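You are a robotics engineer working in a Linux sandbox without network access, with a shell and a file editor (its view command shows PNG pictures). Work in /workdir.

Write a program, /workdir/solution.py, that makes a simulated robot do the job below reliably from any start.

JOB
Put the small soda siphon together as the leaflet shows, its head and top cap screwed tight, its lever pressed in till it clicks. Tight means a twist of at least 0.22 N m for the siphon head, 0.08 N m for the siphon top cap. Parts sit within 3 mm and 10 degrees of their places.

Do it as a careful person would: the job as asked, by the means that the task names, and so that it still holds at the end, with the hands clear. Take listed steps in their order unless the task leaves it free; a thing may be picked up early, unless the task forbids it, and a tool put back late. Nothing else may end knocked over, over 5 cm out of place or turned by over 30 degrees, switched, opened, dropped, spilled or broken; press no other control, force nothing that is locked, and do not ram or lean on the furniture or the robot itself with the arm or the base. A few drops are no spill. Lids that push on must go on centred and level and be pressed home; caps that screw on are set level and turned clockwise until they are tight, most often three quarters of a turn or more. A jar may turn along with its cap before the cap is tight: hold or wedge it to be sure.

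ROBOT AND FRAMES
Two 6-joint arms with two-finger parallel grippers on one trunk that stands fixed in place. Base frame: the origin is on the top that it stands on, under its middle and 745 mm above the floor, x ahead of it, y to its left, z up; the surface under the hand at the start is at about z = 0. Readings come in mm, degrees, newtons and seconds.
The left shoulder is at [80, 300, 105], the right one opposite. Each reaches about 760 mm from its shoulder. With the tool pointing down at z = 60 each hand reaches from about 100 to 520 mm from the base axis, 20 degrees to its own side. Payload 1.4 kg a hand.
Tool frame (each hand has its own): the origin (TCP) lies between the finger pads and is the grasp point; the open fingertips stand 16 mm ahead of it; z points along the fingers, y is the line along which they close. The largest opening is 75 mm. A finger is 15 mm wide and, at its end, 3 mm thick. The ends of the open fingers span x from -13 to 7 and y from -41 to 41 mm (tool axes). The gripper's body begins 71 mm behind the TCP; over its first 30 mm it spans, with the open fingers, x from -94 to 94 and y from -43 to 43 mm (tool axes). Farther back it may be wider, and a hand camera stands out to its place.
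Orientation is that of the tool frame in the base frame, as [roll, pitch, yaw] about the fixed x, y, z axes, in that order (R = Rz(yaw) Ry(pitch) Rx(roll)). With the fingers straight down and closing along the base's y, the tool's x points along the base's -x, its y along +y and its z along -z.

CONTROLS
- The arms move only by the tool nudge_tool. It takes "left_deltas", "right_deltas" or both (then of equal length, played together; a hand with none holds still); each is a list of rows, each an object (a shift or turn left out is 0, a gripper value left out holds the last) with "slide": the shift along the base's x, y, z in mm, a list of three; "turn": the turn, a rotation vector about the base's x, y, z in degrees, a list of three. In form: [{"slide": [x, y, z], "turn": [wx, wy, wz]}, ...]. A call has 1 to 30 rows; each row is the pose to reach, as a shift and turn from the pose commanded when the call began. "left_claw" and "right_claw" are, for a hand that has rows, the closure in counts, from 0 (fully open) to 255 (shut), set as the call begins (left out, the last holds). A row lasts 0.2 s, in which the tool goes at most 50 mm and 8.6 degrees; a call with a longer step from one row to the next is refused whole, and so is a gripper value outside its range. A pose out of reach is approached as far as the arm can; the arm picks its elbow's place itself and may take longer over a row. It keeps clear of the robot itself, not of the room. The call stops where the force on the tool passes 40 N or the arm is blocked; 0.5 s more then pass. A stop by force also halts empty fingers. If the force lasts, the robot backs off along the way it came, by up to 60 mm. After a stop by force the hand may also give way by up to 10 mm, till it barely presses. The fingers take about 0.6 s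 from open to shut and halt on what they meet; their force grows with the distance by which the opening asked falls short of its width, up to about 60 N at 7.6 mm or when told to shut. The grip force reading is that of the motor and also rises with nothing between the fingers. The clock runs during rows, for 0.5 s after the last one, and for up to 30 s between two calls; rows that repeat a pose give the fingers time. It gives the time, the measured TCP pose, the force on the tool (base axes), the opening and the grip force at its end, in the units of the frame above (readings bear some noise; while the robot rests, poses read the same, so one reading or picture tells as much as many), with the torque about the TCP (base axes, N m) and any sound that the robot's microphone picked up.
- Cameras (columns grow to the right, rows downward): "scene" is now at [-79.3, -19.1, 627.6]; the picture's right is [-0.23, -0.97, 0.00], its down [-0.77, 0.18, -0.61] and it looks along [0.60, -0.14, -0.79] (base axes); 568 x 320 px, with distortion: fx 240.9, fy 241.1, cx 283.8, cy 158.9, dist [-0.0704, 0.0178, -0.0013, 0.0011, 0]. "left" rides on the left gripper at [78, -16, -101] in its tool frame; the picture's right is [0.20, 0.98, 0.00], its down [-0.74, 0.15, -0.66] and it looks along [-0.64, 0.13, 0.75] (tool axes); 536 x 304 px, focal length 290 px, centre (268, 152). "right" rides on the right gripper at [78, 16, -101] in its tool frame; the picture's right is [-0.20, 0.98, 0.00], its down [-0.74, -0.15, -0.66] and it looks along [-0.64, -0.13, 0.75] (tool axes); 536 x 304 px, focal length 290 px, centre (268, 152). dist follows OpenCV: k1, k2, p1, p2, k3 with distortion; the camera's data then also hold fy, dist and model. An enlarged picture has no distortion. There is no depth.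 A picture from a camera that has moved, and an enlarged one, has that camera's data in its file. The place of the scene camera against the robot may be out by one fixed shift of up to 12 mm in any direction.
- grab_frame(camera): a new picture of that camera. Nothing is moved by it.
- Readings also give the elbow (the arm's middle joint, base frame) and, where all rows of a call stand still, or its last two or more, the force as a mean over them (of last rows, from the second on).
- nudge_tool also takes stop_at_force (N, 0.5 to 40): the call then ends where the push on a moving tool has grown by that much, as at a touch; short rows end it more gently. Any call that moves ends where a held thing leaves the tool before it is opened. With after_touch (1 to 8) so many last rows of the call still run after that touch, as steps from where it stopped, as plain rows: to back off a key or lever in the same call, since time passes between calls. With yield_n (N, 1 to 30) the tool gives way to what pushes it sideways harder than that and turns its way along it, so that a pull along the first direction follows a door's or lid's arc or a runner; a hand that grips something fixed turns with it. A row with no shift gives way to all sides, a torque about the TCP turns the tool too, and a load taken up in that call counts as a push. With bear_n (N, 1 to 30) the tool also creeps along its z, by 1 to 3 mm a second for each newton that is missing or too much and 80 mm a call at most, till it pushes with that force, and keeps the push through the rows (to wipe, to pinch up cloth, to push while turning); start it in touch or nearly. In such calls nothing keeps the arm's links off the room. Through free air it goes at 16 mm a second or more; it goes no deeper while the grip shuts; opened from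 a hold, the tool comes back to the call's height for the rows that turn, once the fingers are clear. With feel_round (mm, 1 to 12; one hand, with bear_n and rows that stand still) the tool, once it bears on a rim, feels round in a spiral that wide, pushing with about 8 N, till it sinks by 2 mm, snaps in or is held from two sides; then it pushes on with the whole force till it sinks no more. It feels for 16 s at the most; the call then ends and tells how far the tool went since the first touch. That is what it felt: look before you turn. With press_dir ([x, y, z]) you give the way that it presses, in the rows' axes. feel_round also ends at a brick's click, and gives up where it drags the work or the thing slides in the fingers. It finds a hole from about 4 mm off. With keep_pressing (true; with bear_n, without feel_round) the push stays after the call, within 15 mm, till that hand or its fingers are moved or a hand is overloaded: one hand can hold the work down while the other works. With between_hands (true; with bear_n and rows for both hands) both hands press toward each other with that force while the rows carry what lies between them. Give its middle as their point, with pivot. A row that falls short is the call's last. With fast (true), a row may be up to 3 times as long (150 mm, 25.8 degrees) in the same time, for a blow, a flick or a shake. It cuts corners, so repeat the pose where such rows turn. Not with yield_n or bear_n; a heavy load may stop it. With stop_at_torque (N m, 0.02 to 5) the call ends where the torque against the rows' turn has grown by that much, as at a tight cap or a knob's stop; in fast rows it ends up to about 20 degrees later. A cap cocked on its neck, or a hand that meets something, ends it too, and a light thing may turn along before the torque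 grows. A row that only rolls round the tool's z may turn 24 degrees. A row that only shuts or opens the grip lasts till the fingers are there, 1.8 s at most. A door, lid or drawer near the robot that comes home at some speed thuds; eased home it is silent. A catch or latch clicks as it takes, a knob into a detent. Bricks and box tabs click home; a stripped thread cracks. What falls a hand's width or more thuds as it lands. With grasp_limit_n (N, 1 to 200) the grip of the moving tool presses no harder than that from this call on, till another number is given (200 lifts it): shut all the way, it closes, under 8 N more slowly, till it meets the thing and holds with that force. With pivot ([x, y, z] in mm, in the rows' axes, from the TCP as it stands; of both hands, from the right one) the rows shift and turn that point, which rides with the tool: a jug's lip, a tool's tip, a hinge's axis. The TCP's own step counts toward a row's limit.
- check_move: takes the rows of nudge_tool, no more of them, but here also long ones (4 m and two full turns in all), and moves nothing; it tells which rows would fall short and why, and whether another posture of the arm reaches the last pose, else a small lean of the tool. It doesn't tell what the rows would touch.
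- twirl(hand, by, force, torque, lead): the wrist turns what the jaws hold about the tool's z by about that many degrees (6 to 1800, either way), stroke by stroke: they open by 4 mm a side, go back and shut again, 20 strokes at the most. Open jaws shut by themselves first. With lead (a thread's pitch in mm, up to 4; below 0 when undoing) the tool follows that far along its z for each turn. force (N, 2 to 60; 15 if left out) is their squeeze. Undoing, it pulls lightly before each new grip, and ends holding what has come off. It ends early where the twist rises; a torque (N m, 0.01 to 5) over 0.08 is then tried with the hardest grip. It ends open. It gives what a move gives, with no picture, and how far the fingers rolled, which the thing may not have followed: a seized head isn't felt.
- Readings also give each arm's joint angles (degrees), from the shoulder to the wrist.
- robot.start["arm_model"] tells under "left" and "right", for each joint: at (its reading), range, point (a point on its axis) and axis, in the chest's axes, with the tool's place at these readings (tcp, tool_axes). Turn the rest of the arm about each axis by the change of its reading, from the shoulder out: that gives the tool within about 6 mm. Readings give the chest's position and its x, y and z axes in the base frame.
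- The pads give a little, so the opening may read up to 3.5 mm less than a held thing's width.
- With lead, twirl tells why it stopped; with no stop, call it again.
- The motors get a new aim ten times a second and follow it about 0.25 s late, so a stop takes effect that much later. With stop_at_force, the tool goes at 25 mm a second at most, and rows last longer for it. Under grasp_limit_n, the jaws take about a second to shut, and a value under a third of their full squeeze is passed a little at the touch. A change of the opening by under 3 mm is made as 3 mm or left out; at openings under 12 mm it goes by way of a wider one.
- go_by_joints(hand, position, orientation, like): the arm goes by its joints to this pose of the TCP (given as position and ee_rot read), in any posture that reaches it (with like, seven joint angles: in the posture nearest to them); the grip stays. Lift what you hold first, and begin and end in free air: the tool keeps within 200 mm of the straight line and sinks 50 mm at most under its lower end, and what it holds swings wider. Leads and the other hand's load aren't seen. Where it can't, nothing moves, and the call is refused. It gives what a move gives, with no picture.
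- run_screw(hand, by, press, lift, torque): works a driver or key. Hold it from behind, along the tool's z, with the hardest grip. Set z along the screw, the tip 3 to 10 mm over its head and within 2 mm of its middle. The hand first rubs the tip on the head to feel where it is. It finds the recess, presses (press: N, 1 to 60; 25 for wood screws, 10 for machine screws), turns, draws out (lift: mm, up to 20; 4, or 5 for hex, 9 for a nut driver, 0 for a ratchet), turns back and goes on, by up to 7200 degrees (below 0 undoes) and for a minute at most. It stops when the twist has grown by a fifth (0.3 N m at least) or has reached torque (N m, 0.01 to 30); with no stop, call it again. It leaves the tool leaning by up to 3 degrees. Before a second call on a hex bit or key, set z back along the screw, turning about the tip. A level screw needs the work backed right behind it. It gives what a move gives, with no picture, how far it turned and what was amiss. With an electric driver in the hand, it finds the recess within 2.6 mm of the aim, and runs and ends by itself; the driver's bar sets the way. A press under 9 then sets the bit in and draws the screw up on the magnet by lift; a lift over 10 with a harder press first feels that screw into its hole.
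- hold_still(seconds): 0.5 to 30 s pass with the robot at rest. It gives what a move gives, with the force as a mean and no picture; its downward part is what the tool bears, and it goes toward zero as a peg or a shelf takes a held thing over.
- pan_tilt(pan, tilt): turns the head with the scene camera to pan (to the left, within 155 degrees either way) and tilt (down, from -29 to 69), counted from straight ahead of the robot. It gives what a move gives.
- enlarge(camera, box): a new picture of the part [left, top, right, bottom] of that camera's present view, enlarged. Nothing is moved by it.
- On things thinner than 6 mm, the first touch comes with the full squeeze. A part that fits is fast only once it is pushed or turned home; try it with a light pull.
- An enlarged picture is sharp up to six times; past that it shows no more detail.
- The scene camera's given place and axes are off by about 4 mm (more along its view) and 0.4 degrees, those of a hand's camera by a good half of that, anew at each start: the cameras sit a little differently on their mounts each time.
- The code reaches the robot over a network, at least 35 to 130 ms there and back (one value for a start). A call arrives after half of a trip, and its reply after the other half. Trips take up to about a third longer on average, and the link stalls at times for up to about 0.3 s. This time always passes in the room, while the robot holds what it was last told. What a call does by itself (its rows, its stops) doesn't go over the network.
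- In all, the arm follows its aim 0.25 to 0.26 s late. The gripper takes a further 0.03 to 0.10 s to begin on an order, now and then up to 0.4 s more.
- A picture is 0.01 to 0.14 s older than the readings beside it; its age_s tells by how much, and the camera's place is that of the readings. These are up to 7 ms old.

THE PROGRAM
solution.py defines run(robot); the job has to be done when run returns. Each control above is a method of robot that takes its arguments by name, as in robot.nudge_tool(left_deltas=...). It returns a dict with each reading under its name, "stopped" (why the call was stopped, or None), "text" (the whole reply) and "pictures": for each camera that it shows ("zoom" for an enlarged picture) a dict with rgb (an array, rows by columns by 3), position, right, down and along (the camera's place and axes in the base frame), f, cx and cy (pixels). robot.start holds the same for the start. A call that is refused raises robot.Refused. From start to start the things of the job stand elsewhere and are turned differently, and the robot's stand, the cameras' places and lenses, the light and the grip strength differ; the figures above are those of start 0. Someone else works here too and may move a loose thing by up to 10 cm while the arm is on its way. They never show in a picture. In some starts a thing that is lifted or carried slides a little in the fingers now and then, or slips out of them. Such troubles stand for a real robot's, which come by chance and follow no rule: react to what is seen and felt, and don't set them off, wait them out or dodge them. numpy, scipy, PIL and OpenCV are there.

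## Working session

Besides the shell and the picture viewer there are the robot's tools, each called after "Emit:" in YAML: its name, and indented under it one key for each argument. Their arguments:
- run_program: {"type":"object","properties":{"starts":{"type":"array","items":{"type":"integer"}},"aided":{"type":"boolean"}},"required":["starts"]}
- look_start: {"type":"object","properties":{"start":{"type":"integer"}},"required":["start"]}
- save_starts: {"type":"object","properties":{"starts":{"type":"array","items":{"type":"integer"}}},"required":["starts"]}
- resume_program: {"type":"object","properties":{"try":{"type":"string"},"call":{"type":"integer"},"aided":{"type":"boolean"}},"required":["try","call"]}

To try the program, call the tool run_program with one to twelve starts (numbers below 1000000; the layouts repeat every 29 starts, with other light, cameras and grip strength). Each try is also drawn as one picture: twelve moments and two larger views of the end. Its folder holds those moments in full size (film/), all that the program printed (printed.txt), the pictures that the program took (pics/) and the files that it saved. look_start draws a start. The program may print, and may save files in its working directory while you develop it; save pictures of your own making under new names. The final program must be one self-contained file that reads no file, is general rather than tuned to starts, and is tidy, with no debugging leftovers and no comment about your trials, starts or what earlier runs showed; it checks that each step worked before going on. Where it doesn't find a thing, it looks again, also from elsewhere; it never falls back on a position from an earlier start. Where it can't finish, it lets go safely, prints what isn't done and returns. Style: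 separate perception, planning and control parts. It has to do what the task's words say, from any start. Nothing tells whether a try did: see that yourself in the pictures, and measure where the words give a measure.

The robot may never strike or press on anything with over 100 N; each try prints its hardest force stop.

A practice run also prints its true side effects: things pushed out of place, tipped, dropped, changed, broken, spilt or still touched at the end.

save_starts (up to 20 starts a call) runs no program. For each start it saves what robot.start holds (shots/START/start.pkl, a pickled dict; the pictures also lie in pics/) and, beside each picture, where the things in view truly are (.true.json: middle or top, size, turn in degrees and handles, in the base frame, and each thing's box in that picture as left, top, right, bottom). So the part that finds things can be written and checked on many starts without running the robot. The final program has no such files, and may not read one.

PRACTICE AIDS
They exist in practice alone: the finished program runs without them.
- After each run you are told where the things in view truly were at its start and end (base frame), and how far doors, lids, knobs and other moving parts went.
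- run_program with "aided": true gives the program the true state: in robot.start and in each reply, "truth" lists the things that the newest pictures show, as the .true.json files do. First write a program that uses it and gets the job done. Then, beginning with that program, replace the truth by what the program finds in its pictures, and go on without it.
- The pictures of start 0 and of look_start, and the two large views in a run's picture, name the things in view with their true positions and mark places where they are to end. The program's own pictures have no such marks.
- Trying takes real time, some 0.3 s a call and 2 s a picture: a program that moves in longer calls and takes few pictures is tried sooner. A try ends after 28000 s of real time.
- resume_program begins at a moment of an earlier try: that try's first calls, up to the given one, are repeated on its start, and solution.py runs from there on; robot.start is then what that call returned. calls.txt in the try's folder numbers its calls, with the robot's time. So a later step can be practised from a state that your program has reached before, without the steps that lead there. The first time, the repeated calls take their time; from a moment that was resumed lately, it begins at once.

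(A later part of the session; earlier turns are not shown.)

```bash
cd /workdir; for r in 025 026 027 028 029 030 031 032 033 034 035; do echo "== $r"; awk '/^def run\(robot\)/{p=1} p' runs/${r}_start15/solution.py | cut -c1-260; done | head -190
```

```text
== 025
def run(robot):
    m=restore(robot,'024','l'); w=m.world; b=w.bottle; h=m.hands['right']; o=m.partner(h); m.eyes.sight(h,b,8); yaw=heading((b.T@w.fitted['head'])[:3,0])
    real=m.planner.matings; m.planner.matings=lambda h,p,i,s,spins=None: real(h,p,i,s,[yaw+180])
    g=m.planner.grasps; m.planner.grasps=lambda th:[x for x in g(th) if x[0][0,2]>0]
    h=m.pick(w.things['lever'],b.T[:3,3])
    M=present(m,h); del m.planner.matings, m.planner.grasps
    checkpoint(m,'m',M)
    lower(m,M,[238,233,229,226,223,220,217]); tz(m,'lever')
    checkpoint(m,'n',M)
    for F in (3,6,9,12,15,18):
        h.exert(-F,M.part.depth); h.line(M.tool(218)); state(h,f'push {F}'); print('   foot',M.foot); tz(m,'lever'); snap(m,o.side,b.T[:3,3]+EZ*228,24,f'F{F}')
    h.exert(); h.line(h.pose); h.open(35); h.line(backed(h.pose,30)); tz(m,'lever'); snap(m,o.side,b.T[:3,3]+EZ*228,24)
    checkpoint(m,'o',M)
== 026
def run(robot):
    m=restore(robot,'024','l'); w=m.world; b=w.bottle; h=m.hands['right']; o=m.partner(h); m.eyes.sight(h,b,8); yaw=heading((b.T@w.fitted['head'])[:3,0])
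    real=m.planner.matings; m.planner.matings=lambda h,p,i,s,spins=None: real(h,p,i,s,[yaw+180])
    g=m.planner.grasps; m.planner.grasps=lambda th:[x for x in g(th) if x[0][0,2]>0]
    h=m.pick(w.things['lever'],b.T[:3,3])
    M=present(m,h); del m.planner.matings, m.planner.grasps
    checkpoint(m,'m',M)
    lower(m,M,[238,233,229,226,223,220,217]); tz(m,'lever')
    checkpoint(m,'n',M)
    for F in (3,6,9,12,15,18):
        h.exert(-F,M.part.depth); h.line(M.tool(218)); state(h,f'push {F}'); print('   foot',M.foot); tz(m,'lever'); snap(m,o.side,b.T[:3,3]+EZ*228,24,f'F{F}')
    h.exert(); h.line(h.pose); h.open(35); h.line(backed(h.pose,30)); tz(m,'lever'); snap(m,o.side,b.T[:3,3]+EZ*228,24)
    checkpoint(m,'o',M)
== 027
def run(robot):
    m=restore(robot,'024','l'); w=m.world; b=w.bottle; h=m.hands['right']; o=m.partner(h); m.eyes.sight(h,b,8); yaw=heading((b.T@w.fitted['head'])[:3,0])
    real=m.planner.matings; m.planner.matings=lambda h,p,i,s,spins=None: real(h,p,i,s,[yaw+180])
    g=m.planner.grasps; m.planner.grasps=lambda th:[x for x in g(th) if x[0][0,2]>0]
    h=m.pick(w.things['lever'],b.T[:3,3])
    M=present(m,h); del m.planner.matings, m.planner.grasps
    checkpoint(m,'m',M)
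    lower(m,M,[238,233,229,226,223,220,217]); tz(m,'lever')
    checkpoint(m,'n',M)
    for F in (3,6,9,12,15,18):
        h.exert(-F,M.part.depth); h.line(M.tool(218)); state(h,f'push {F}'); print('   foot',M.foot); tz(m,'lever'); snap(m,o.side,b.T[:3,3]+EZ*228,24,f'F{F}')
    h.exert(); h.line(h.pose); h.open(35); h.line(backed(h.pose,30)); tz(m,'lever'); snap(m,o.side,b.T[:3,3]+EZ*228,24)
    checkpoint(m,'o',M)
== 028
def run(robot):
    m,M=restore(robot,'027','m'); w=m.world; b=w.bottle; h=M.hand; o=m.partner(h); P=b.T[:3,3]+EZ*229
    h.line(M.tool(238),keep_lag=True); M.hover(234,.3); snap(m,h.side,P,14,'234'); tz(m,'lever'); print(M.foot, heading((h.pose@M.thing.in_hand)[:3,0]), heading((b.T@w.fitted['head'])[:3,0]))
    R0=M.rotation
    for a in (0,-2,-4,-6,-8,-4,0,2,4,6,8):
        M.rotation=rot_z(a)@R0; h.line(M.tool(223)); state(h,f'a{a}'); print('   foot',M.foot, heading((h.pose@M.thing.in_hand)[:3,0])); tz(m,'lever'); snap(m,h.side,P,14,f'a{a}')
        if M.foot[2]<228: break
    checkpoint(m,'n',M)
== 029
def run(robot):
    m,M=restore(robot,'027','m'); w=m.world; b=w.bottle; h=M.hand; o=m.partner(h); P=b.T[:3,3]+EZ*229
    h.line(M.tool(265)); T0=M.tool(265); out={}
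    steps=[(0,0,-1.5)]*6+[(0,0,1.5)]*3+[(.5,0,0)]*3+[(0,.5,0)]*3+[(-.5,0,0)]*3+[(0,-.5,0)]*3+[(0,0,1.5)]*3
    for amp,hold_ in ((0,1),(.2,2),(.3,2),(.45,2),(.3,1),(.6,1)):
        at=np.zeros(3); E=[]; Q=[]
        for s in [(0,0,0)]*2+steps:
            at=at+s; q=h.joints_for(shifted(T0,at)); d=amp*np.array([.6,1,1,1,1,1])
            h.send([q+d]*hold_+[q-d]*hold_+[q+.7*d]*hold_+[q-.5*d]*hold_+[q] if amp else [q,q])
            E.append(-h.miss(shifted(T0,at),M.thing.in_hand[:3,3])); Q.append(np.r_[q,h.read])
        E=np.array(E[2:]); Q=np.array(Q[2:]); out[amp,hold_]=(E,Q); print(amp,hold_,'mean',E.mean(0),'sd',E.std(0),'step sd',np.diff(E,axis=0).std(0),'joint',(Q[:,:6]-Q[:,6:]).mean(0),(Q[:,:6]-Q[:,6:]).std(0))
    pickle.dump(out,open('dither.pkl','wb'))
== 030
def run(robot):
    m,M=restore(robot,'027','m'); w=m.world; b=w.bottle; h=M.hand; o=m.partner(h); P=b.T[:3,3]+EZ*229
    M.thing.shape=SHAPES['lever']
    M.measure(M.cams); M.hover(246,.3); M.measure(M.cams); M.hover(246,.3); tz(m,'lever'); M.sink(235); print(M.foot); tz(m,'lever')
    n=M.rotation[:,1]; b0=M.bias
    for k in range(3):
        M.measure(M.cams); M.hover(234,.3); M.measure(M.cams); M.hover(234,.3); print('hover',M.foot)
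        for z in (231,228,225):
            M.sink(z); state(h,f'z{z}'); print('   foot',M.foot); snap(m,h.side,P,14,f'z{z}'); snap(m,o.side,P,14,f'z{z}')
        tz(m,'lever')
        if M.foot[2]<229: break
        M.sink(235)
    checkpoint(m,'n',M)
== 031
def run(robot):
    m,M=restore(robot,'030','n'); w=m.world; b=w.bottle; h=M.hand; o=m.partner(h); P=b.T[:3,3]+EZ*225
    for z in (221,218):
        M.sink(z); state(h,f'z{z}'); print('   foot',M.foot); tz(m,'lever')
    snap(m,o.side,P,20)
    for F in (3,6,9,12,15,18,21):
        h.exert(-F,M.part.depth); M.sink(218); state(h,f'push {F}'); print('   foot',M.foot); tz(m,'lever'); snap(m,o.side,P,20,f'F{F}')
    h.exert(); M.sink(218); state(h,'off'); h.open(35); h.line(backed(h.pose,30)); tz(m,'lever'); snap(m,o.side,P,24); snap(m,h.side,P,24)
    checkpoint(m,'o',M)
== 032
def run(robot):
    m,M=restore(robot,'031','o'); w=m.world; b=w.bottle; h=M.hand; o=m.partner(h); P=b.T[:3,3]+EZ*225
    w.fitted['lever']=w.fitted['head']@pose((0,0,45.5),rot_z(180)); print(m.eyes.sight(h,b,5))
    w.things['spring'].place(pose((324,-139,0)),4)
    h=m.pick(w.things['spring'],b.T[:3,3]); M=present(m,h)
    lower(m,M,[236,231,227]); tz(m,'spring'); let_go(m,M); 
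    checkpoint(m,'p')
    h=m.pick(w.things['cap'],b.T[:3,3]); M=present(m,h)
    checkpoint(m,'q',M)
    for z in (240,236,232,229,226,223):
        lower(m,M,[z]); tz(m,'cap')
    checkpoint(m,'r',M)
== 033
def run(robot):
    m,M=restore(robot,'031','o'); w=m.world; b=w.bottle; h=M.hand; o=m.partner(h); P=b.T[:3,3]+EZ*225
    w.fitted['lever']=w.fitted['head']@pose((0,0,45.5),rot_z(180)); print(m.eyes.sight(h,b,5))
    w.things['spring'].place(pose((324,-139,0)),4)
    h=m.pick(w.things['spring'],b.T[:3,3]); M=present(m,h)
    lower(m,M,[236,231,227]); tz(m,'spring'); let_go(m,M); 
    checkpoint(m,'p')
    h=m.pick(w.things['cap'],b.T[:3,3]); M=present(m,h)
    checkpoint(m,'q',M)
    for z in (240,236,232,229,226,223):
        lower(m,M,[z]); tz(m,'cap')
        if h.lag[2]>5: break
    checkpoint(m,'r',M)
== 034
def run(robot):
    m,M=restore(robot,'033','r'); w=m.world; b=w.bottle; h=M.hand; o=m.partner(h); part=M.part
    part.grip[2]=18
    def tool(yaw,z): return pose(b.T[:3,3]+EZ*z-M.bias*(1,1,0))@grasp_pose(part,yaw,45)
    sp=m.planner.space(h,h.balls(50),('bottle',),other_arm=False); c=b.T[:3,3]; y0=heading(h.pose[:3,2])
    hi,lo=m.planner.sector(h,h.pose,c,sp); print('sector',y0,hi,lo)
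    busy=m.planner.arm_obstacle(h,np.array([h.joints_for(turned(h.pose,rot_z(a),c)) for a in range(hi,lo-1,-15)]))
    keep=b.T; hold(m,o,busy)
    checkpoint(m,'s',M)
    z=229; now=y0; done=0
    for k in range(12):
        T=h.pose; c=apply(T,part.depth); h.exert(-2,part.depth)
        span=int((now-(y0+lo+4))/11)*11
        for t in range(0,-span,-11):
            arc(h,T,c,t,t-11,pitch=2,turn=3); state(h,f'turn {t-11} {spin_of(h,T):.1f}')
            if spin_of(h,T)-(t-11)>2 or h.torque[2]>.25: tz(m,'cap')
        tz(m,'cap'); now+=spin_of(h,T); z+=spin_of(h,T)/360*2
        h.relax(); h.open(48); tz(m,'cap')
        h.line(tool(now,z)); arc(h,tool(now,z),b.T[:3,3],0,y0+hi-4-now,turn=7); now=y0+hi-4
        h.reach(tool(now,z)); print('close',h.close(30))
        checkpoint(m,f't{k}',(M,y0,hi,lo,now,z))
== 035
def run(robot):
    m,(M,y0,hi,lo,now,z)=restore(robot,'034','t11'); w=m.world; b=w.bottle; h=M.hand; o=m.partner(h); part=M.part; z=224
    part.grip[2]=18
    def tool(yaw,z): return pose(b.T[:3,3]+EZ*z-M.bias*(1,1,0))@grasp_pose(part,yaw,45)
    for k,F in enumerate((10,10,10,15,20,30,45,60)):
        h.open(48); h.reach(tool(now,z)); print('close',F,h.close(F))
        T=h.pose; c=apply(T,part.depth); h.exert(-1.5,part.depth); L=[]
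        for t in range(0,-88,-11):
            arc(h,T,c,t,t-11,pitch=1.5,turn=3); L.append((spin_of(h,T)-t+11,h.effort(twisting=True)[3],h.torque[2],h.link.readings[h.side+'_grip_force'],o.torque[2]))
        print(np.array(L).T); tz(m,'cap'); now+=spin_of(h,T)
        h.relax(); h.open(48); tz(m,'cap')
        h.line(tool(now,z)); arc(h,tool(now,z),b.T[:3,3],0,y0+hi-4-now,turn=7); now=y0+hi-4
        checkpoint(m,f'u{k}',(M,y0,hi,lo,now,z))
```

```bash
cd /workdir; for r in 019 020 021 022 023 024; do echo "== $r"; awk '/^def run\(robot\)/{p=1} p' runs/${r}_start15/solution.py | cut -c1-230; done | head -120; tail -60 runs/035_start15/out.txt | cut -c1-150
```

```text
== 019
def run(robot):
    m,M=restore(robot,'018','c'); w=m.world; b=w.bottle; h=M.hand; o=m.partner(h); P=b.T[:3,3]+EZ*185
    for z in (182,180,178,176,174,171,168,165,162):
        h.line(M.tool(z),speed=3); state(h,f'z{z}'); print('   foot',M.foot)
    snap(m,o.side,P,24); tru(m,'head','bottle')
    for F in (2,4,7,10):
        h.exert(-F,M.thing.in_hand[:3,3]); h.line(M.tool(M.foot[2]),speed=5); state(h,f'F{F}'); print('   foot',M.foot)
    snap(m,o.side,P,24); tru(m,'head','bottle')
    h.relax(); state(h,'relaxed')
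    checkpoint(m,'d',M)
    h.open(45); snap(m,o.side,P,24); tru(m,'head','bottle')
== 020
def run(robot):
    m,M=restore(robot,'018','c'); w=m.world; b=w.bottle; h=M.hand; o=m.partner(h); P=b.T[:3,3]+EZ*185
    h.line(M.tool(178),speed=3); h.exert(-1.5,M.thing.in_hand[:3,3]); h.line(M.tool(M.foot[2]),speed=5); state(h,'down'); print('   foot',M.foot)
    c=(h.pose@M.thing.in_hand)[:3,3]; T0=h.pose
    sp=m.planner.space(h,hand_balls(h.side,34),('bottle','head'),other_arm=False); sp.obstacles.append((Column(c,35,135),0))
    a,z=m.planner.sector(h,T0,c,sp); print('sector',a,z,heading(T0[:3,2]))
    G=grasp_pose(M.part,heading(T0[:3,2]),45); T1=pose(c)@G
    a1,z1=m.planner.sector(h,T1,c,sp); print('sector45',a1,z1)
    busy=m.planner.arm_obstacle(h,np.array([h.joints_for(turned(T0,rot_z(t),c)) for t in range(0,z-1,-15)]+[h.joints_for(turned(T1,rot_z(t),c)) for t in range(a1-15,z1,-15)]))
    hold(m,o,busy); tz(m,'head'); snap(m,o.side,P,24)
    sp.obstacles.append((m.planner.arm_obstacle(o),4)); a,z=m.planner.sector(h,T0,c,sp); print('sector',a,z,m.planner.sector(h,T1,c,sp))
    checkpoint(m,'e',(M,c,T0,T1))
    for t in range(0,z,-15):
        print(arc(h,T0,c,t,max(t-15,z),turn=3)); state(h,f'turn {max(t-15,z)} {spin_of(h,T0):.1f}'); print('   foot',M.foot); tz(m,'head')
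    snap(m,o.side,P,24)
    checkpoint(m,'f',(M,c,T0,T1))
== 021
def run(robot):
    m,(M,c,T0,T1)=restore(robot,'020','f'); w=m.world; b=w.bottle; h=M.hand; o=m.partner(h); P=b.T[:3,3]+EZ*185
    H=h.pose@M.thing.in_hand; c=H[:3,3]-M.bias*0; c[2]=181
    h.relax(); h.open(45); tz(m,'head')
    b.T[:2,3]=c[:2]; b.landmark=None; w.fitted['head']=inv(b.T)@pose(c,rot_z(heading(H[:3,0])))
    h.line(backed(h.pose,25))
    def tool(yaw): return pose(b.T[:3,3]+EZ*w.fitted['head'][2,3])@grasp_pose(M.part,yaw,45)
    y0=heading(T1[:3,2])
    h.line(backed(tool(y0-50),20),speed=15); m.eyes.sight(h,b,6); h.line(tool(y0-50))
    now=y0-50; done=False
    for k in range(9):
        c=b.T[:3,3]; arc(h,tool(now),c,0,y0+55-now,turn=7); m.eyes.sight(h,b,4); now=y0+55
        h.reach(tool(now)); print('close',h.close(40)); T=h.pose; c=apply(T,M.part.depth); h.exert(-1.5,M.part.depth)
        if k>=2: checkpoint(m,f'g{k}',(M,y0))
        for t in range(0,-110,-22):
            print(arc(h,T,c,t,t-22,pitch=2.5,turn=3)); state(h,f'turn {t-22} {spin_of(h,T):.1f}')
            if spin_of(h,T)-(t-22)>3: done=True; break
        tz(m,'head')
        if done: break
        now+=spin_of(h,T); w.fitted['head']=pose((0,0,spin_of(h,T)/360*2.5),rot_z(spin_of(h,T)))@w.fitted['head']
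        h.relax(); h.open(40)
    h.relax(); h.open(40); snap(m,o.side,P,24); tz(m,'head')
    checkpoint(m,'h',(M,y0))
== 022
def run(robot):
    m,(M,y0)=restore(robot,'021','h'); w=m.world; b=w.bottle; h=M.hand; o=m.partner(h); P=b.T[:3,3]+EZ*185
    w.fitted['head'][2,3]=173
    def tool(yaw): return pose(b.T[:3,3]+EZ*w.fitted['head'][2,3])@grasp_pose(M.part,yaw,45)
    now=y0-55; done=False
    for k in range(9,17):
        c=b.T[:3,3]; arc(h,tool(now),c,0,y0+55-now,turn=7); now=y0+55
        h.reach(tool(now)); print('close',h.close(50)); T=h.pose; c=apply(T,M.part.depth); h.exert(-1.5,M.part.depth)
        checkpoint(m,f'g{k}',(M,y0))
        for t in range(0,-110,-11):
            arc(h,T,c,t,t-11,pitch=3,turn=3); state(h,f'turn {t-11} {spin_of(h,T):.1f}')
            if spin_of(h,T)-(t-11)>3.5: done=True; break
        tz(m,'head')
        if done: break
        now+=spin_of(h,T); w.fitted['head']=pose((0,0,spin_of(h,T)/360*3),rot_z(spin_of(h,T)))@w.fitted['head']
        h.relax(); h.open(40)
    h.relax(); h.open(40); snap(m,o.side,P,24); tz(m,'head')
    checkpoint(m,'h',(M,y0))
== 023
def run(robot):
    m,(M,y0)=restore(robot,'022','h'); w=m.world; b=w.bottle; h=M.hand; o=m.partner(h); P=b.T[:3,3]+EZ*185
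    print(w.fitted, b.T)
    h.line(backed(h.pose,45)); o.open(75); o.line(shifted(o.pose,-60*o.pose[:3,2]+8*EZ))
    b.landmark=None
    w.fitted['head']=pose((0,0,172.5),b.T[:3,:3].T@rot_z(147))
    h.open(75); print(m.eyes.sight(h,b,8)); print(b.T, heading((b.T@w.fitted['head'])[:3,0]))
    tru(m,'head','bottle','plunger','lever','spring','cap')
    checkpoint(m,'i')
    h=m.pick(w.things['plunger'],b.T[:3,3])
    M=present(m,h)
    checkpoint(m,'j',M)
    lower(m,M,[228,222,216,211,208])
    tru(m,'plunger')
    let_go(m,M)
    checkpoint(m,'k')
== 024
def run(robot):
    m=restore(robot,'023','k'); w=m.world; b=w.bottle; h=m.hands['right']; o=m.partner(h); P=b.T[:3,3]+EZ*185
    w.fitted['head']=pose((0,0,172.5),b.T[:3,:3].T@rot_z(-33)); w.fitted['plunger'][2,3]=205
    m.rest(o)
    def tool(yaw): return pose(b.T[:3,3]+EZ*172.5)@grasp_pose(PARTS['head'],yaw,45)
    h.open(60); m.go(h,h.joints_for(backed(tool(100),40))); m.eyes.sight(h,b)
    h.reach(tool(100)); print('close',h.close(40)); T=h.pose; c=apply(T,PARTS['head'].depth)
    for t in range(0,-97,-25):
        arc(h,T,c,t,t-25,turn=5); state(h,f'turn {t-25} {spin_of(h,T):.1f}'); tz(m,'head')
    b.T=turned(b.T,rot_z(spin_of(h,T)),c); b.landmark=None
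    h.relax(); h.open(60); h.line(backed(h.pose,40)); m.eyes.sight(h,b,8); tz(m,'head'); yaw=heading((b.T@w.fitted['head'])[:3,0]); print('yaw',yaw)
    checkpoint(m,'l')
    real=m.planner.matings; m.planner.matings=lambda h,p,i,s,spins=None: real(h,p,i,s,[yaw+180])
    g=m.planner.grasps; m.planner.grasps=lambda th:[x for x in g(th) if x[0][0,2]>0]
    h=m.pick(w.things['lever'],b.T[:3,3])
    M=present(m,h); del m.planner.matings, m.planner.grasps
    checkpoint(m,'m',M)
    lower(m,M,[238,233,229,226,223,220,217]); tz(m,'lever')
    checkpoint(m,'n',M)
    for F in (3,6,9,12,15,18):
        h.exert(-F,M.part.depth); h.line(M.tool(218)); state(h,f'push {F}'); print('   foot',M.foot); tz(m,'lever'); snap(m,o.side,b.T[:3,3]+EZ*228,24,f'F{F}')
    h.exert(); h.line(h.pose); h.open(35); h.line(backed(h.pose,30)); tz(m,'lever'); snap(m,o.side,b.T[:3,3]+EZ*228,24)
    checkpoint(m,'o',M)
 [ 0.11  0.39  0.32  0.2   0.37  0.3   0.28  0.36]
 [ 9.1  10.2  11.9   9.   11.5  11.8   8.2  11.3 ]
 [-0.07 -0.26 -0.18 -0.07 -0.15 -0.14 -0.1  -0.25]]
      T ([301.0, -21.0, 238.0], -23.0, 0, [224.0, 252.0]) ([301.0, -21.0, 93.0], -117.0, 0)
      T ([301.0, -21.0, 238.0], -23.0, 0, [224.0, 252.0]) ([301.0, -21.0, 93.0], -117.0, 0)
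CHECKPOINT u1 call 991
close 10 33.3
[[ 0.75  1.57  1.72  0.67  1.3   1.35  0.97  1.16]
 [-0.25 -0.44 -0.43 -0.17 -0.33 -0.35 -0.29 -0.33]
 [ 0.18  0.29  0.21  0.16  0.24  0.2   0.1   0.28]
 [ 8.6   9.8  10.2   6.8   9.4   9.9   7.1  10.6 ]
 [-0.09 -0.17 -0.16 -0.11 -0.22 -0.18 -0.13 -0.18]]
      T ([301.0, -21.0, 238.0], -23.0, 0, [224.0, 252.0]) ([301.0, -21.0, 93.0], -117.0, 0)
      T ([301.0, -21.0, 238.0], -23.0, 0, [224.0, 252.0]) ([301.0, -21.0, 93.0], -117.0, 0)
CHECKPOINT u2 call 1014
close 15 33.3
[[ 1.36  1.99  1.94  1.21  1.89  1.88  1.14  1.85]
 [-0.35 -0.49 -0.45 -0.28 -0.45 -0.43 -0.36 -0.53]
 [ 0.18  0.28  0.28  0.29  0.33  0.38  0.18  0.29]
 [11.9  11.4  14.4  10.   12.3  12.8  10.1  13.3 ]
 [-0.14 -0.24 -0.25 -0.19 -0.24 -0.21 -0.09 -0.21]]
      T ([300.0, -20.0, 238.0], -24.0, 0, [224.0, 252.0]) ([301.0, -21.0, 93.0], -117.0, 0)
      T ([301.0, -20.0, 238.0], -24.0, 0, [224.0, 252.0]) ([301.0, -21.0, 93.0], -117.0, 0)
CHECKPOINT u3 call 1033
close 20 33.3
[[ 1.05  2.17  2.36  1.67  2.37  1.78  0.89  1.59]
 [-0.21 -0.49 -0.55 -0.38 -0.53 -0.41 -0.31 -0.48]
 [ 0.14  0.36  0.45  0.18  0.36  0.38  0.23  0.37]
 [16.7  16.7  18.2  16.7  17.2  19.1  16.2  19.  ]
 [-0.16 -0.28 -0.29 -0.2  -0.28 -0.27 -0.19 -0.27]]
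      T ([298.0, -21.0, 238.0], -25.0, 1, [224.0, 252.0]) ([299.0, -21.0, 93.0], -118.0, 1)
      T ([300.0, -21.0, 238.0], -25.0, 0, [224.0, 252.0]) ([300.0, -21.0, 93.0], -117.0, 0)
CHECKPOINT u4 call 1056
close 30 33.0
[[ 2.1   3.44  3.38  2.68  3.76  3.12  1.25  1.  ]
 [-0.5  -0.72 -0.67 -0.55 -0.81 -0.67 -0.41 -0.5 ]
 [ 0.42  0.77  0.66  0.41  0.68  0.66  0.26  0.24]
 [31.9  29.6  33.1  31.8  29.1  32.   27.9  31.9 ]
 [-0.2  -0.57 -0.47 -0.42 -0.45 -0.48 -0.26 -0.28]]
      T ([292.0, -22.0, 238.0], -30.0, 1, [224.0, 252.0]) ([294.0, -21.0, 93.0], -119.0, 1)
      T ([295.0, -22.0, 238.0], -29.0, 0, [224.0, 252.0]) ([295.0, -21.0, 93.0], -119.0, 0)
CHECKPOINT u5 call 1075
close 45 32.8
[[ 3.49  2.38  5.52  3.79  3.08  4.82  2.4   1.71]
 [-0.92 -0.47 -1.17 -0.76 -0.67 -1.04 -0.61 -0.62]
 [ 0.74  0.49  0.92  0.65  0.55  0.88  0.41  0.44]
 [43.2  40.2  40.7  44.1  38.9  40.9  41.8  36.8 ]
 [-0.63 -0.38 -0.66 -0.58 -0.44 -0.63 -0.46 -0.35]]
      T ([289.0, -22.0, 238.0], -34.0, 1, [224.0, 252.0]) ([291.0, -22.0, 93.0], -120.0, 1)
      T ([292.0, -22.0, 238.0], -33.0, 0, [224.0, 252.0]) ([292.0, -22.0, 93.0], -120.0, 0)
CHECKPOINT u6 call 1096
close 60 32.5
[[ 5.01  4.75  4.78  6.49  6.41  6.19  2.94  3.25]
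 [-1.32 -1.02 -0.94 -1.21 -1.2  -1.17 -0.63 -0.89]
 [ 0.89  0.74  0.92  1.06  1.02  0.98  0.43  0.68]
 [53.9  54.2  54.1  53.6  53.8  53.9  54.   54.9 ]
 [-0.82 -0.65 -0.62 -0.88 -0.61 -0.83 -0.52 -0.57]]
      T ([284.0, -20.0, 238.0], -58.0, 0, [224.0, 252.0]) ([283.0, -19.0, 93.0], -142.0, 0)
      T ([287.0, -20.0, 238.0], -57.0, 1, [224.0, 252.0]) ([285.0, -19.0, 93.0], -141.0, 1)
CHECKPOINT u7 call 1119
```

```bash
cd /workdir; grep -E "TRUTH" runs/019_start15/out.txt | cut -c1-250 | tail -4; grep -E "^ +T " runs/020_start15/out.txt runs/021_start15/out.txt | cut -c1-150 | head -12;  grep -E "^ +T " runs/033_start15/out.txt runs/034_start15/out.txt | cut -c1-150 | head -16; grep -E "^turn" runs/034_start15/out.txt | cut -c1-170 | sed -n '10,20p'; grep -E "^z" runs/018_start15/out.txt runs/033_start15/out.txt | cut -c1-150
```

```text
TRUTH {'name': 'siphon head', 'centre': [320.0, -22.0, 211.0], 'size': [79.0, 40.0, 59.0], 'yaw': 161.0, 'tilt': 1, 'foot_top_z': [181.0, 241.0]}
TRUTH {'name': 'small siphon bottle', 'centre': [300.0, -16.0, 93.0], 'size': [66.0, 66.0, 185.0], 'yaw': -17.0, 'tilt': 1, 'foot_top_z': [0.0, 186.0]}
runs/020_start15/out.txt:      T ([319.0, -24.0, 211.0], 160.0, 0, [181.0, 240.0]) ([300.0, -17.0, 93.0], -17.0, 0)
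runs/020_start15/out.txt:      T ([315.0, -29.0, 211.0], 146.0, 0, [181.0, 240.0]) ([299.0, -18.0, 93.0], -17.0, 0)
runs/020_start15/out.txt:      T ([312.0, -33.0, 211.0], 131.0, 0, [181.0, 240.0]) ([299.0, -18.0, 93.0], -17.0, 0)
runs/020_start15/out.txt:      T ([309.0, -36.0, 210.0], 117.0, 0, [181.0, 240.0]) ([300.0, -18.0, 93.0], -17.0, 0)
runs/020_start15/out.txt:      T ([306.0, -37.0, 210.0], 108.0, 0, [181.0, 240.0]) ([300.0, -18.0, 93.0], -17.0, 0)
runs/021_start15/out.txt:      T ([306.0, -37.0, 210.0], 108.0, 0, [181.0, 240.0]) ([300.0, -18.0, 93.0], -17.0, 0)
runs/021_start15/out.txt:      T ([281.0, -18.0, 210.0], 1.0, 0, [180.0, 239.0]) ([300.0, -18.0, 93.0], -16.0, 0)
runs/021_start15/out.txt:      T ([306.0, 0.0, 209.0], -109.0, 0, [179.0, 238.0]) ([300.0, -18.0, 93.0], -16.0, 0)
runs/021_start15/out.txt:      T ([316.0, -30.0, 208.0], 144.0, 0, [178.0, 237.0]) ([300.0, -18.0, 93.0], -16.0, 0)
runs/021_start15/out.txt:      T ([285.0, -30.0, 207.0], 35.0, 0, [177.0, 236.0]) ([300.0, -18.0, 93.0], -16.0, 0)
runs/021_start15/out.txt:      T ([295.0, 0.0, 206.0], -74.0, 0, [176.0, 235.0]) ([300.0, -18.0, 93.0], -16.0, 0)
runs/021_start15/out.txt:      T ([319.0, -19.0, 205.0], 178.0, 0, [175.0, 234.0]) ([300.0, -18.0, 93.0], -16.0, 0)
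runs/033_start15/out.txt:      T ([301.0, -21.0, 235.0], 119.0, 2, [227.0, 243.0]) ([302.0, -20.0, 93.0], -116.0, 0)
runs/033_start15/out.txt:      T ([301.0, -20.0, 254.0], -23.0, 1, [240.0, 268.0]) ([302.0, -20.0, 93.0], -116.0, 0)
runs/033_start15/out.txt:      T ([301.0, -20.0, 251.0], -23.0, 1, [237.0, 265.0]) ([302.0, -20.0, 93.0], -116.0, 0)
runs/033_start15/out.txt:      T ([301.0, -20.0, 246.0], -23.0, 1, [232.0, 260.0]) ([302.0, -20.0, 93.0], -116.0, 0)
runs/033_start15/out.txt:      T ([302.0, -20.0, 244.0], -23.0, 0, [230.0, 258.0]) ([302.0, -20.0, 93.0], -116.0, 0)
runs/033_start15/out.txt:      T ([301.0, -20.0, 242.0], -23.0, 0, [229.0, 256.0]) ([301.0, -20.0, 93.0], -116.0, 0)
runs/033_start15/out.txt:      T ([301.0, -21.0, 242.0], -23.0, 0, [229.0, 256.0]) ([301.0, -21.0, 93.0], -116.0, 0)
runs/034_start15/out.txt:      T ([302.0, -20.0, 242.0], -68.0, 0, [228.0, 256.0]) ([302.0, -20.0, 93.0], -117.0, 0)
runs/034_start15/out.txt:      T ([302.0, -20.0, 242.0], -68.0, 0, [228.0, 256.0]) ([302.0, -20.0, 93.0], -117.0, 0)
runs/034_start15/out.txt:      T ([302.0, -20.0, 242.0], -155.0, 0, [228.0, 256.0]) ([302.0, -20.0, 93.0], -117.0, 0)
runs/034_start15/out.txt:      T ([302.0, -20.0, 242.0], -155.0, 0, [228.0, 256.0]) ([302.0, -20.0, 93.0], -117.0, 0)
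runs/034_start15/out.txt:      T ([302.0, -21.0, 241.0], 116.0, 0, [228.0, 255.0]) ([302.0, -21.0, 93.0], -117.0, 0)
runs/034_start15/out.txt:      T ([302.0, -21.0, 241.0], 116.0, 0, [228.0, 255.0]) ([302.0, -20.0, 93.0], -117.0, 0)
runs/034_start15/out.txt:      T ([302.0, -20.0, 241.0], 27.0, 0, [227.0, 255.0]) ([302.0, -20.0, 93.0], -117.0, 0)
runs/034_start15/out.txt:      T ([302.0, -20.0, 241.0], 29.0, 0, [227.0, 255.0]) ([302.0, -20.0, 93.0], -117.0, 0)
runs/034_start15/out.txt:      T ([302.0, -21.0, 241.0], -58.0, 0, [227.0, 255.0]) ([302.0, -20.0, 93.0], -117.0, 0)
turn -66 -65.5 t800.0 right p [297.38 -22.87 249.61] lag [-0.3   0.82 -0.87] E [-0.53 -0.39 -1.72 -0.13] F [ 0.2 -2.6  1.5] M [0.07 0.   0.11] w 32.5 26.6 None {}
turn -77 -76.3 t801.8 right p [297.2  -22.11 249.93] lag [ 0.35  0.23 -0.49] E [-0.6  -0.42 -1.49 -0.21] F [-0.4 -2.4 -0.2] M [ 0.04 -0.15  0.07] w 32.5 26.4 None {}
turn -88 -87.6 t803.5 right p [296.54 -21.46 249.75] lag [-0.44  0.17 -0.6 ] E [-0.41 -0.33 -1.74 -0.12] F [-1.  -6.3  0.3] M [ 0.09 -0.04  0.11] w 32.5 26.7 None {}
turn -11 -10.7 t815.8 right p [301.73 -26.67 249.43] lag [ 0.04 -0.01 -0.41] E [ 0.03  0.11 -2.14 -0.11] F [-1.  -1.   0.5] M [ 0.05 -0.13  0.06] w 32.5 32.2 None {}
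turn -22 -21.4 t817.6 right p [300.63 -26.27 249.32] lag [ 0.06  0.22 -0.41] E [ 0.22  0.41 -2.09 -0.17] F [-1.1 -1.5  0.6] M [0.03 0.01 0.17] w 32.5 31.4 None {}
turn -33 -32.3 t819.4 right p [299.63 -25.84 249.3 ] lag [ 0.03  0.24 -0.39] E [ 0.08  0.14 -2.08 -0.18] F [ 0.1 -1.5  2.9] M [ 0.08 -0.11  0.08] w 32.5 31.5 None {}
turn -44 -43.8 t821.2 right p [298.74 -24.96 249.18] lag [ 0.03  0.54 -0.48] E [-0.05 -0.33 -1.88 -0.06] F [0.9 0.5 3.4] M [-0.03  0.08  0.1 ] w 32.5 31.9 None {}
turn -55 -54.6 t822.9 right p [298.8  -25.11 249.11] lag [ 0.86 -0.36 -0.54] E [-0.53 -0.18 -1.82 -0.16] F [0.1 0.5 1.8] M [-0.18  0.03 -0.04] w 32.5 31.1 None {}
turn -66 -65.3 t824.7 right p [297.11 -23.59 249.11] lag [-0.21  0.24 -0.49] E [-0.75 -0.18 -1.92 -0.19] F [-0.3 -1.8 -0.4] M [-0.01 -0.02  0.07] w 32.5 31.4 None {}
turn -77 -76.2 t826.5 right p [296.5  -23.14 249.14] lag [-0.36 -0.3  -0.39] E [-0.9  -0.01 -2.02 -0.25] F [-1.4 -1.   0.7] M [-0.23  0.07  0.07] w 32.5 31.5 None {}
turn -88 -86.9 t828.2 right p [296.49 -22.27 249.06] lag [-0.13 -0.52 -0.44] E [-1.45 -0.16 -1.91 -0.38] F [0.3 0.3 2.7] M [-0.28  0.1   0.06] w 32.5 31.5 None {}
runs/018_start15/out.txt:z5 t36.0 right p [298.66 -12.17 115.74] lag [-0.25 -0.3   1.72] E [0.62 0.61 2.75 0.01] F [-0.2 -0.1 -2.4] M [-0.02  0.02  0.
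runs/018_start15/out.txt:z0 t37.1 right p [298.56 -11.67 111.13] lag [-0.03 -0.06  2.13] E [ 0.6   0.58  2.79 -0.02] F [-0.3 -0.1 -2. ] M [-0.07  0.  
runs/018_start15/out.txt:z-3 t38.1 right p [299.39 -10.5  110.01] lag [0.53 1.47 4.15] E [ 0.75  0.66  2.47 -0.02] F [-1.1 -2.8 -5. ] M [ 0.07 -0.05  
runs/018_start15/out.txt:z184 t84.7 right p [295.39 -21.35 207.34] lag [ 0.   -0.27  0.39] E [ 0.09  0.09 -0.17  0.04] F [-0.2  0.1  1.7] M [-0.02  0.
runs/018_start15/out.txt:z182 t85.7 right p [295.21 -21.43 202.24] lag [ 0.41 -0.33  0.26] E [ 0.08  0.17 -0.11  0.02] F [2.1 1.3 2. ] M [-0.07  0.02 
runs/018_start15/out.txt:z186 t126.2 left p [299.93 -18.99 365.17] lag [ 1.24 -0.26 -3.1 ] E [-0.3   0.32  0.64  0.05] F [-0.6  2.8 -5. ] M [-0.11  0.
runs/018_start15/out.txt:z180 t127.0 left p [298.55 -17.98 362.96] lag [ 0.68 -0.02 -1.68] E [-0.07 -0.02  0.42  0.03] F [ 1.9 -2.5  4.5] M [ 0.05  0.
runs/018_start15/out.txt:z26 t130.6 left p [298.81 -18.13 208.02] lag [ 0.31  0.16 -0.87] E [-0.2  -0.09  0.25  0.01] F [ 0.9 -1.2  1.6] M [ 0.02  0.0
runs/018_start15/out.txt:z197 t179.2 right p [292.03 -27.2  248.71] lag [-0.61  0.02  2.91] E [1.98 1.82 0.98 0.07] F [ 0.7 -0.6  1.6] M [-0.03  0.02 
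runs/018_start15/out.txt:z193 t180.4 right p [291.57 -28.06 238.02] lag [-0.54 -0.66  1.5 ] E [ 1.36  2.45  0.5  -0.11] F [-0.7  0.1  0.6] M [-0.06  0
runs/018_start15/out.txt:z190 t181.3 right p [292.21 -27.48 236.32] lag [-0.55 -0.3   1.42] E [ 0.9   1.92  0.54 -0.14] F [ 0.1 -1.1  1.2] M [-0.03 -0
runs/018_start15/out.txt:z187 t182.1 right p [292.28 -27.05 235.1 ] lag [ 0.28 -0.18  3.13] E [ 0.24  1.27  0.66 -0.17] F [1.4 0.4 1.7] M [-0.12  0.08
runs/018_start15/out.txt:z184 t183.2 right p [291.95 -27.16 235.07] lag [ 0.91 -0.21  7.86] E [ 0.35  0.57  0.08 -0.01] F [1.3 0.9 2.6] M [-0.11  0.09
runs/033_start15/out.txt:z236 t695.6 right p [301.09 -21.36 257.37] lag [ 1.17  0.03 -1.24] E [-0.37  0.04  0.53  0.02] F [1.3 2.3 2.8] M [-0.04  0.  
runs/033_start15/out.txt:z231 t696.9 right p [301.42 -21.08 252.28] lag [ 1.51  0.27 -1.35] E [-0.33  0.09  0.63  0.01] F [2.8 1.9 2.8] M [-0.03 -0.01
runs/033_start15/out.txt:z227 t697.9 right p [301.35 -21.36 248.9 ] lag [ 1.04  0.32 -0.75] E [-0.34  0.06  0.39  0.03] F [2.2 2.1 3.3] M [-0.04  0.  
runs/033_start15/out.txt:z240 t745.1 right p [300.6  -22.59 261.81] lag [ 1.08  0.16 -1.64] E [-0.17 -0.23  0.61  0.02] F [1.  1.5 2.2] M [-0.02  0.04
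runs/033_start15/out.txt:z236 t746.2 right p [300.85 -22.08 258.01] lag [ 0.9   1.   -1.44] E [-0.14 -0.24  0.66  0.02] F [2.3 0.8 2.4] M [-0.04  0.04
runs/033_start15/out.txt:z232 t747.3 right p [300.6  -21.91 253.91] lag [ 0.61  1.15 -1.54] E [-0.15 -0.28  0.69  0.03] F [0.8 2.8 1.7] M [-0.01  0.03
runs/033_start15/out.txt:z229 t748.5 right p [300.93 -21.74 251.42] lag [ 1.73  0.6  -1.04] E [-0.3  -0.23  0.55  0.  ] F [-0.4  0.3  1. ] M [-0.04  0
runs/033_start15/out.txt:z226 t749.5 right p [300.22 -22.13 249.83] lag [1.04 0.16 0.36] E [ 0.03  0.06  0.01 -0.  ] F [2.1 1.4 4.1] M [-0.1   0.11 -0
runs/033_start15/out.txt:z223 t750.7 right p [300.04 -22.46 249.73] lag [ 0.76 -0.09  3.26] E [ 0.31  0.45 -0.94 -0.  ] F [1.5 2.2 3.5] M [-0.12  0.2 
```

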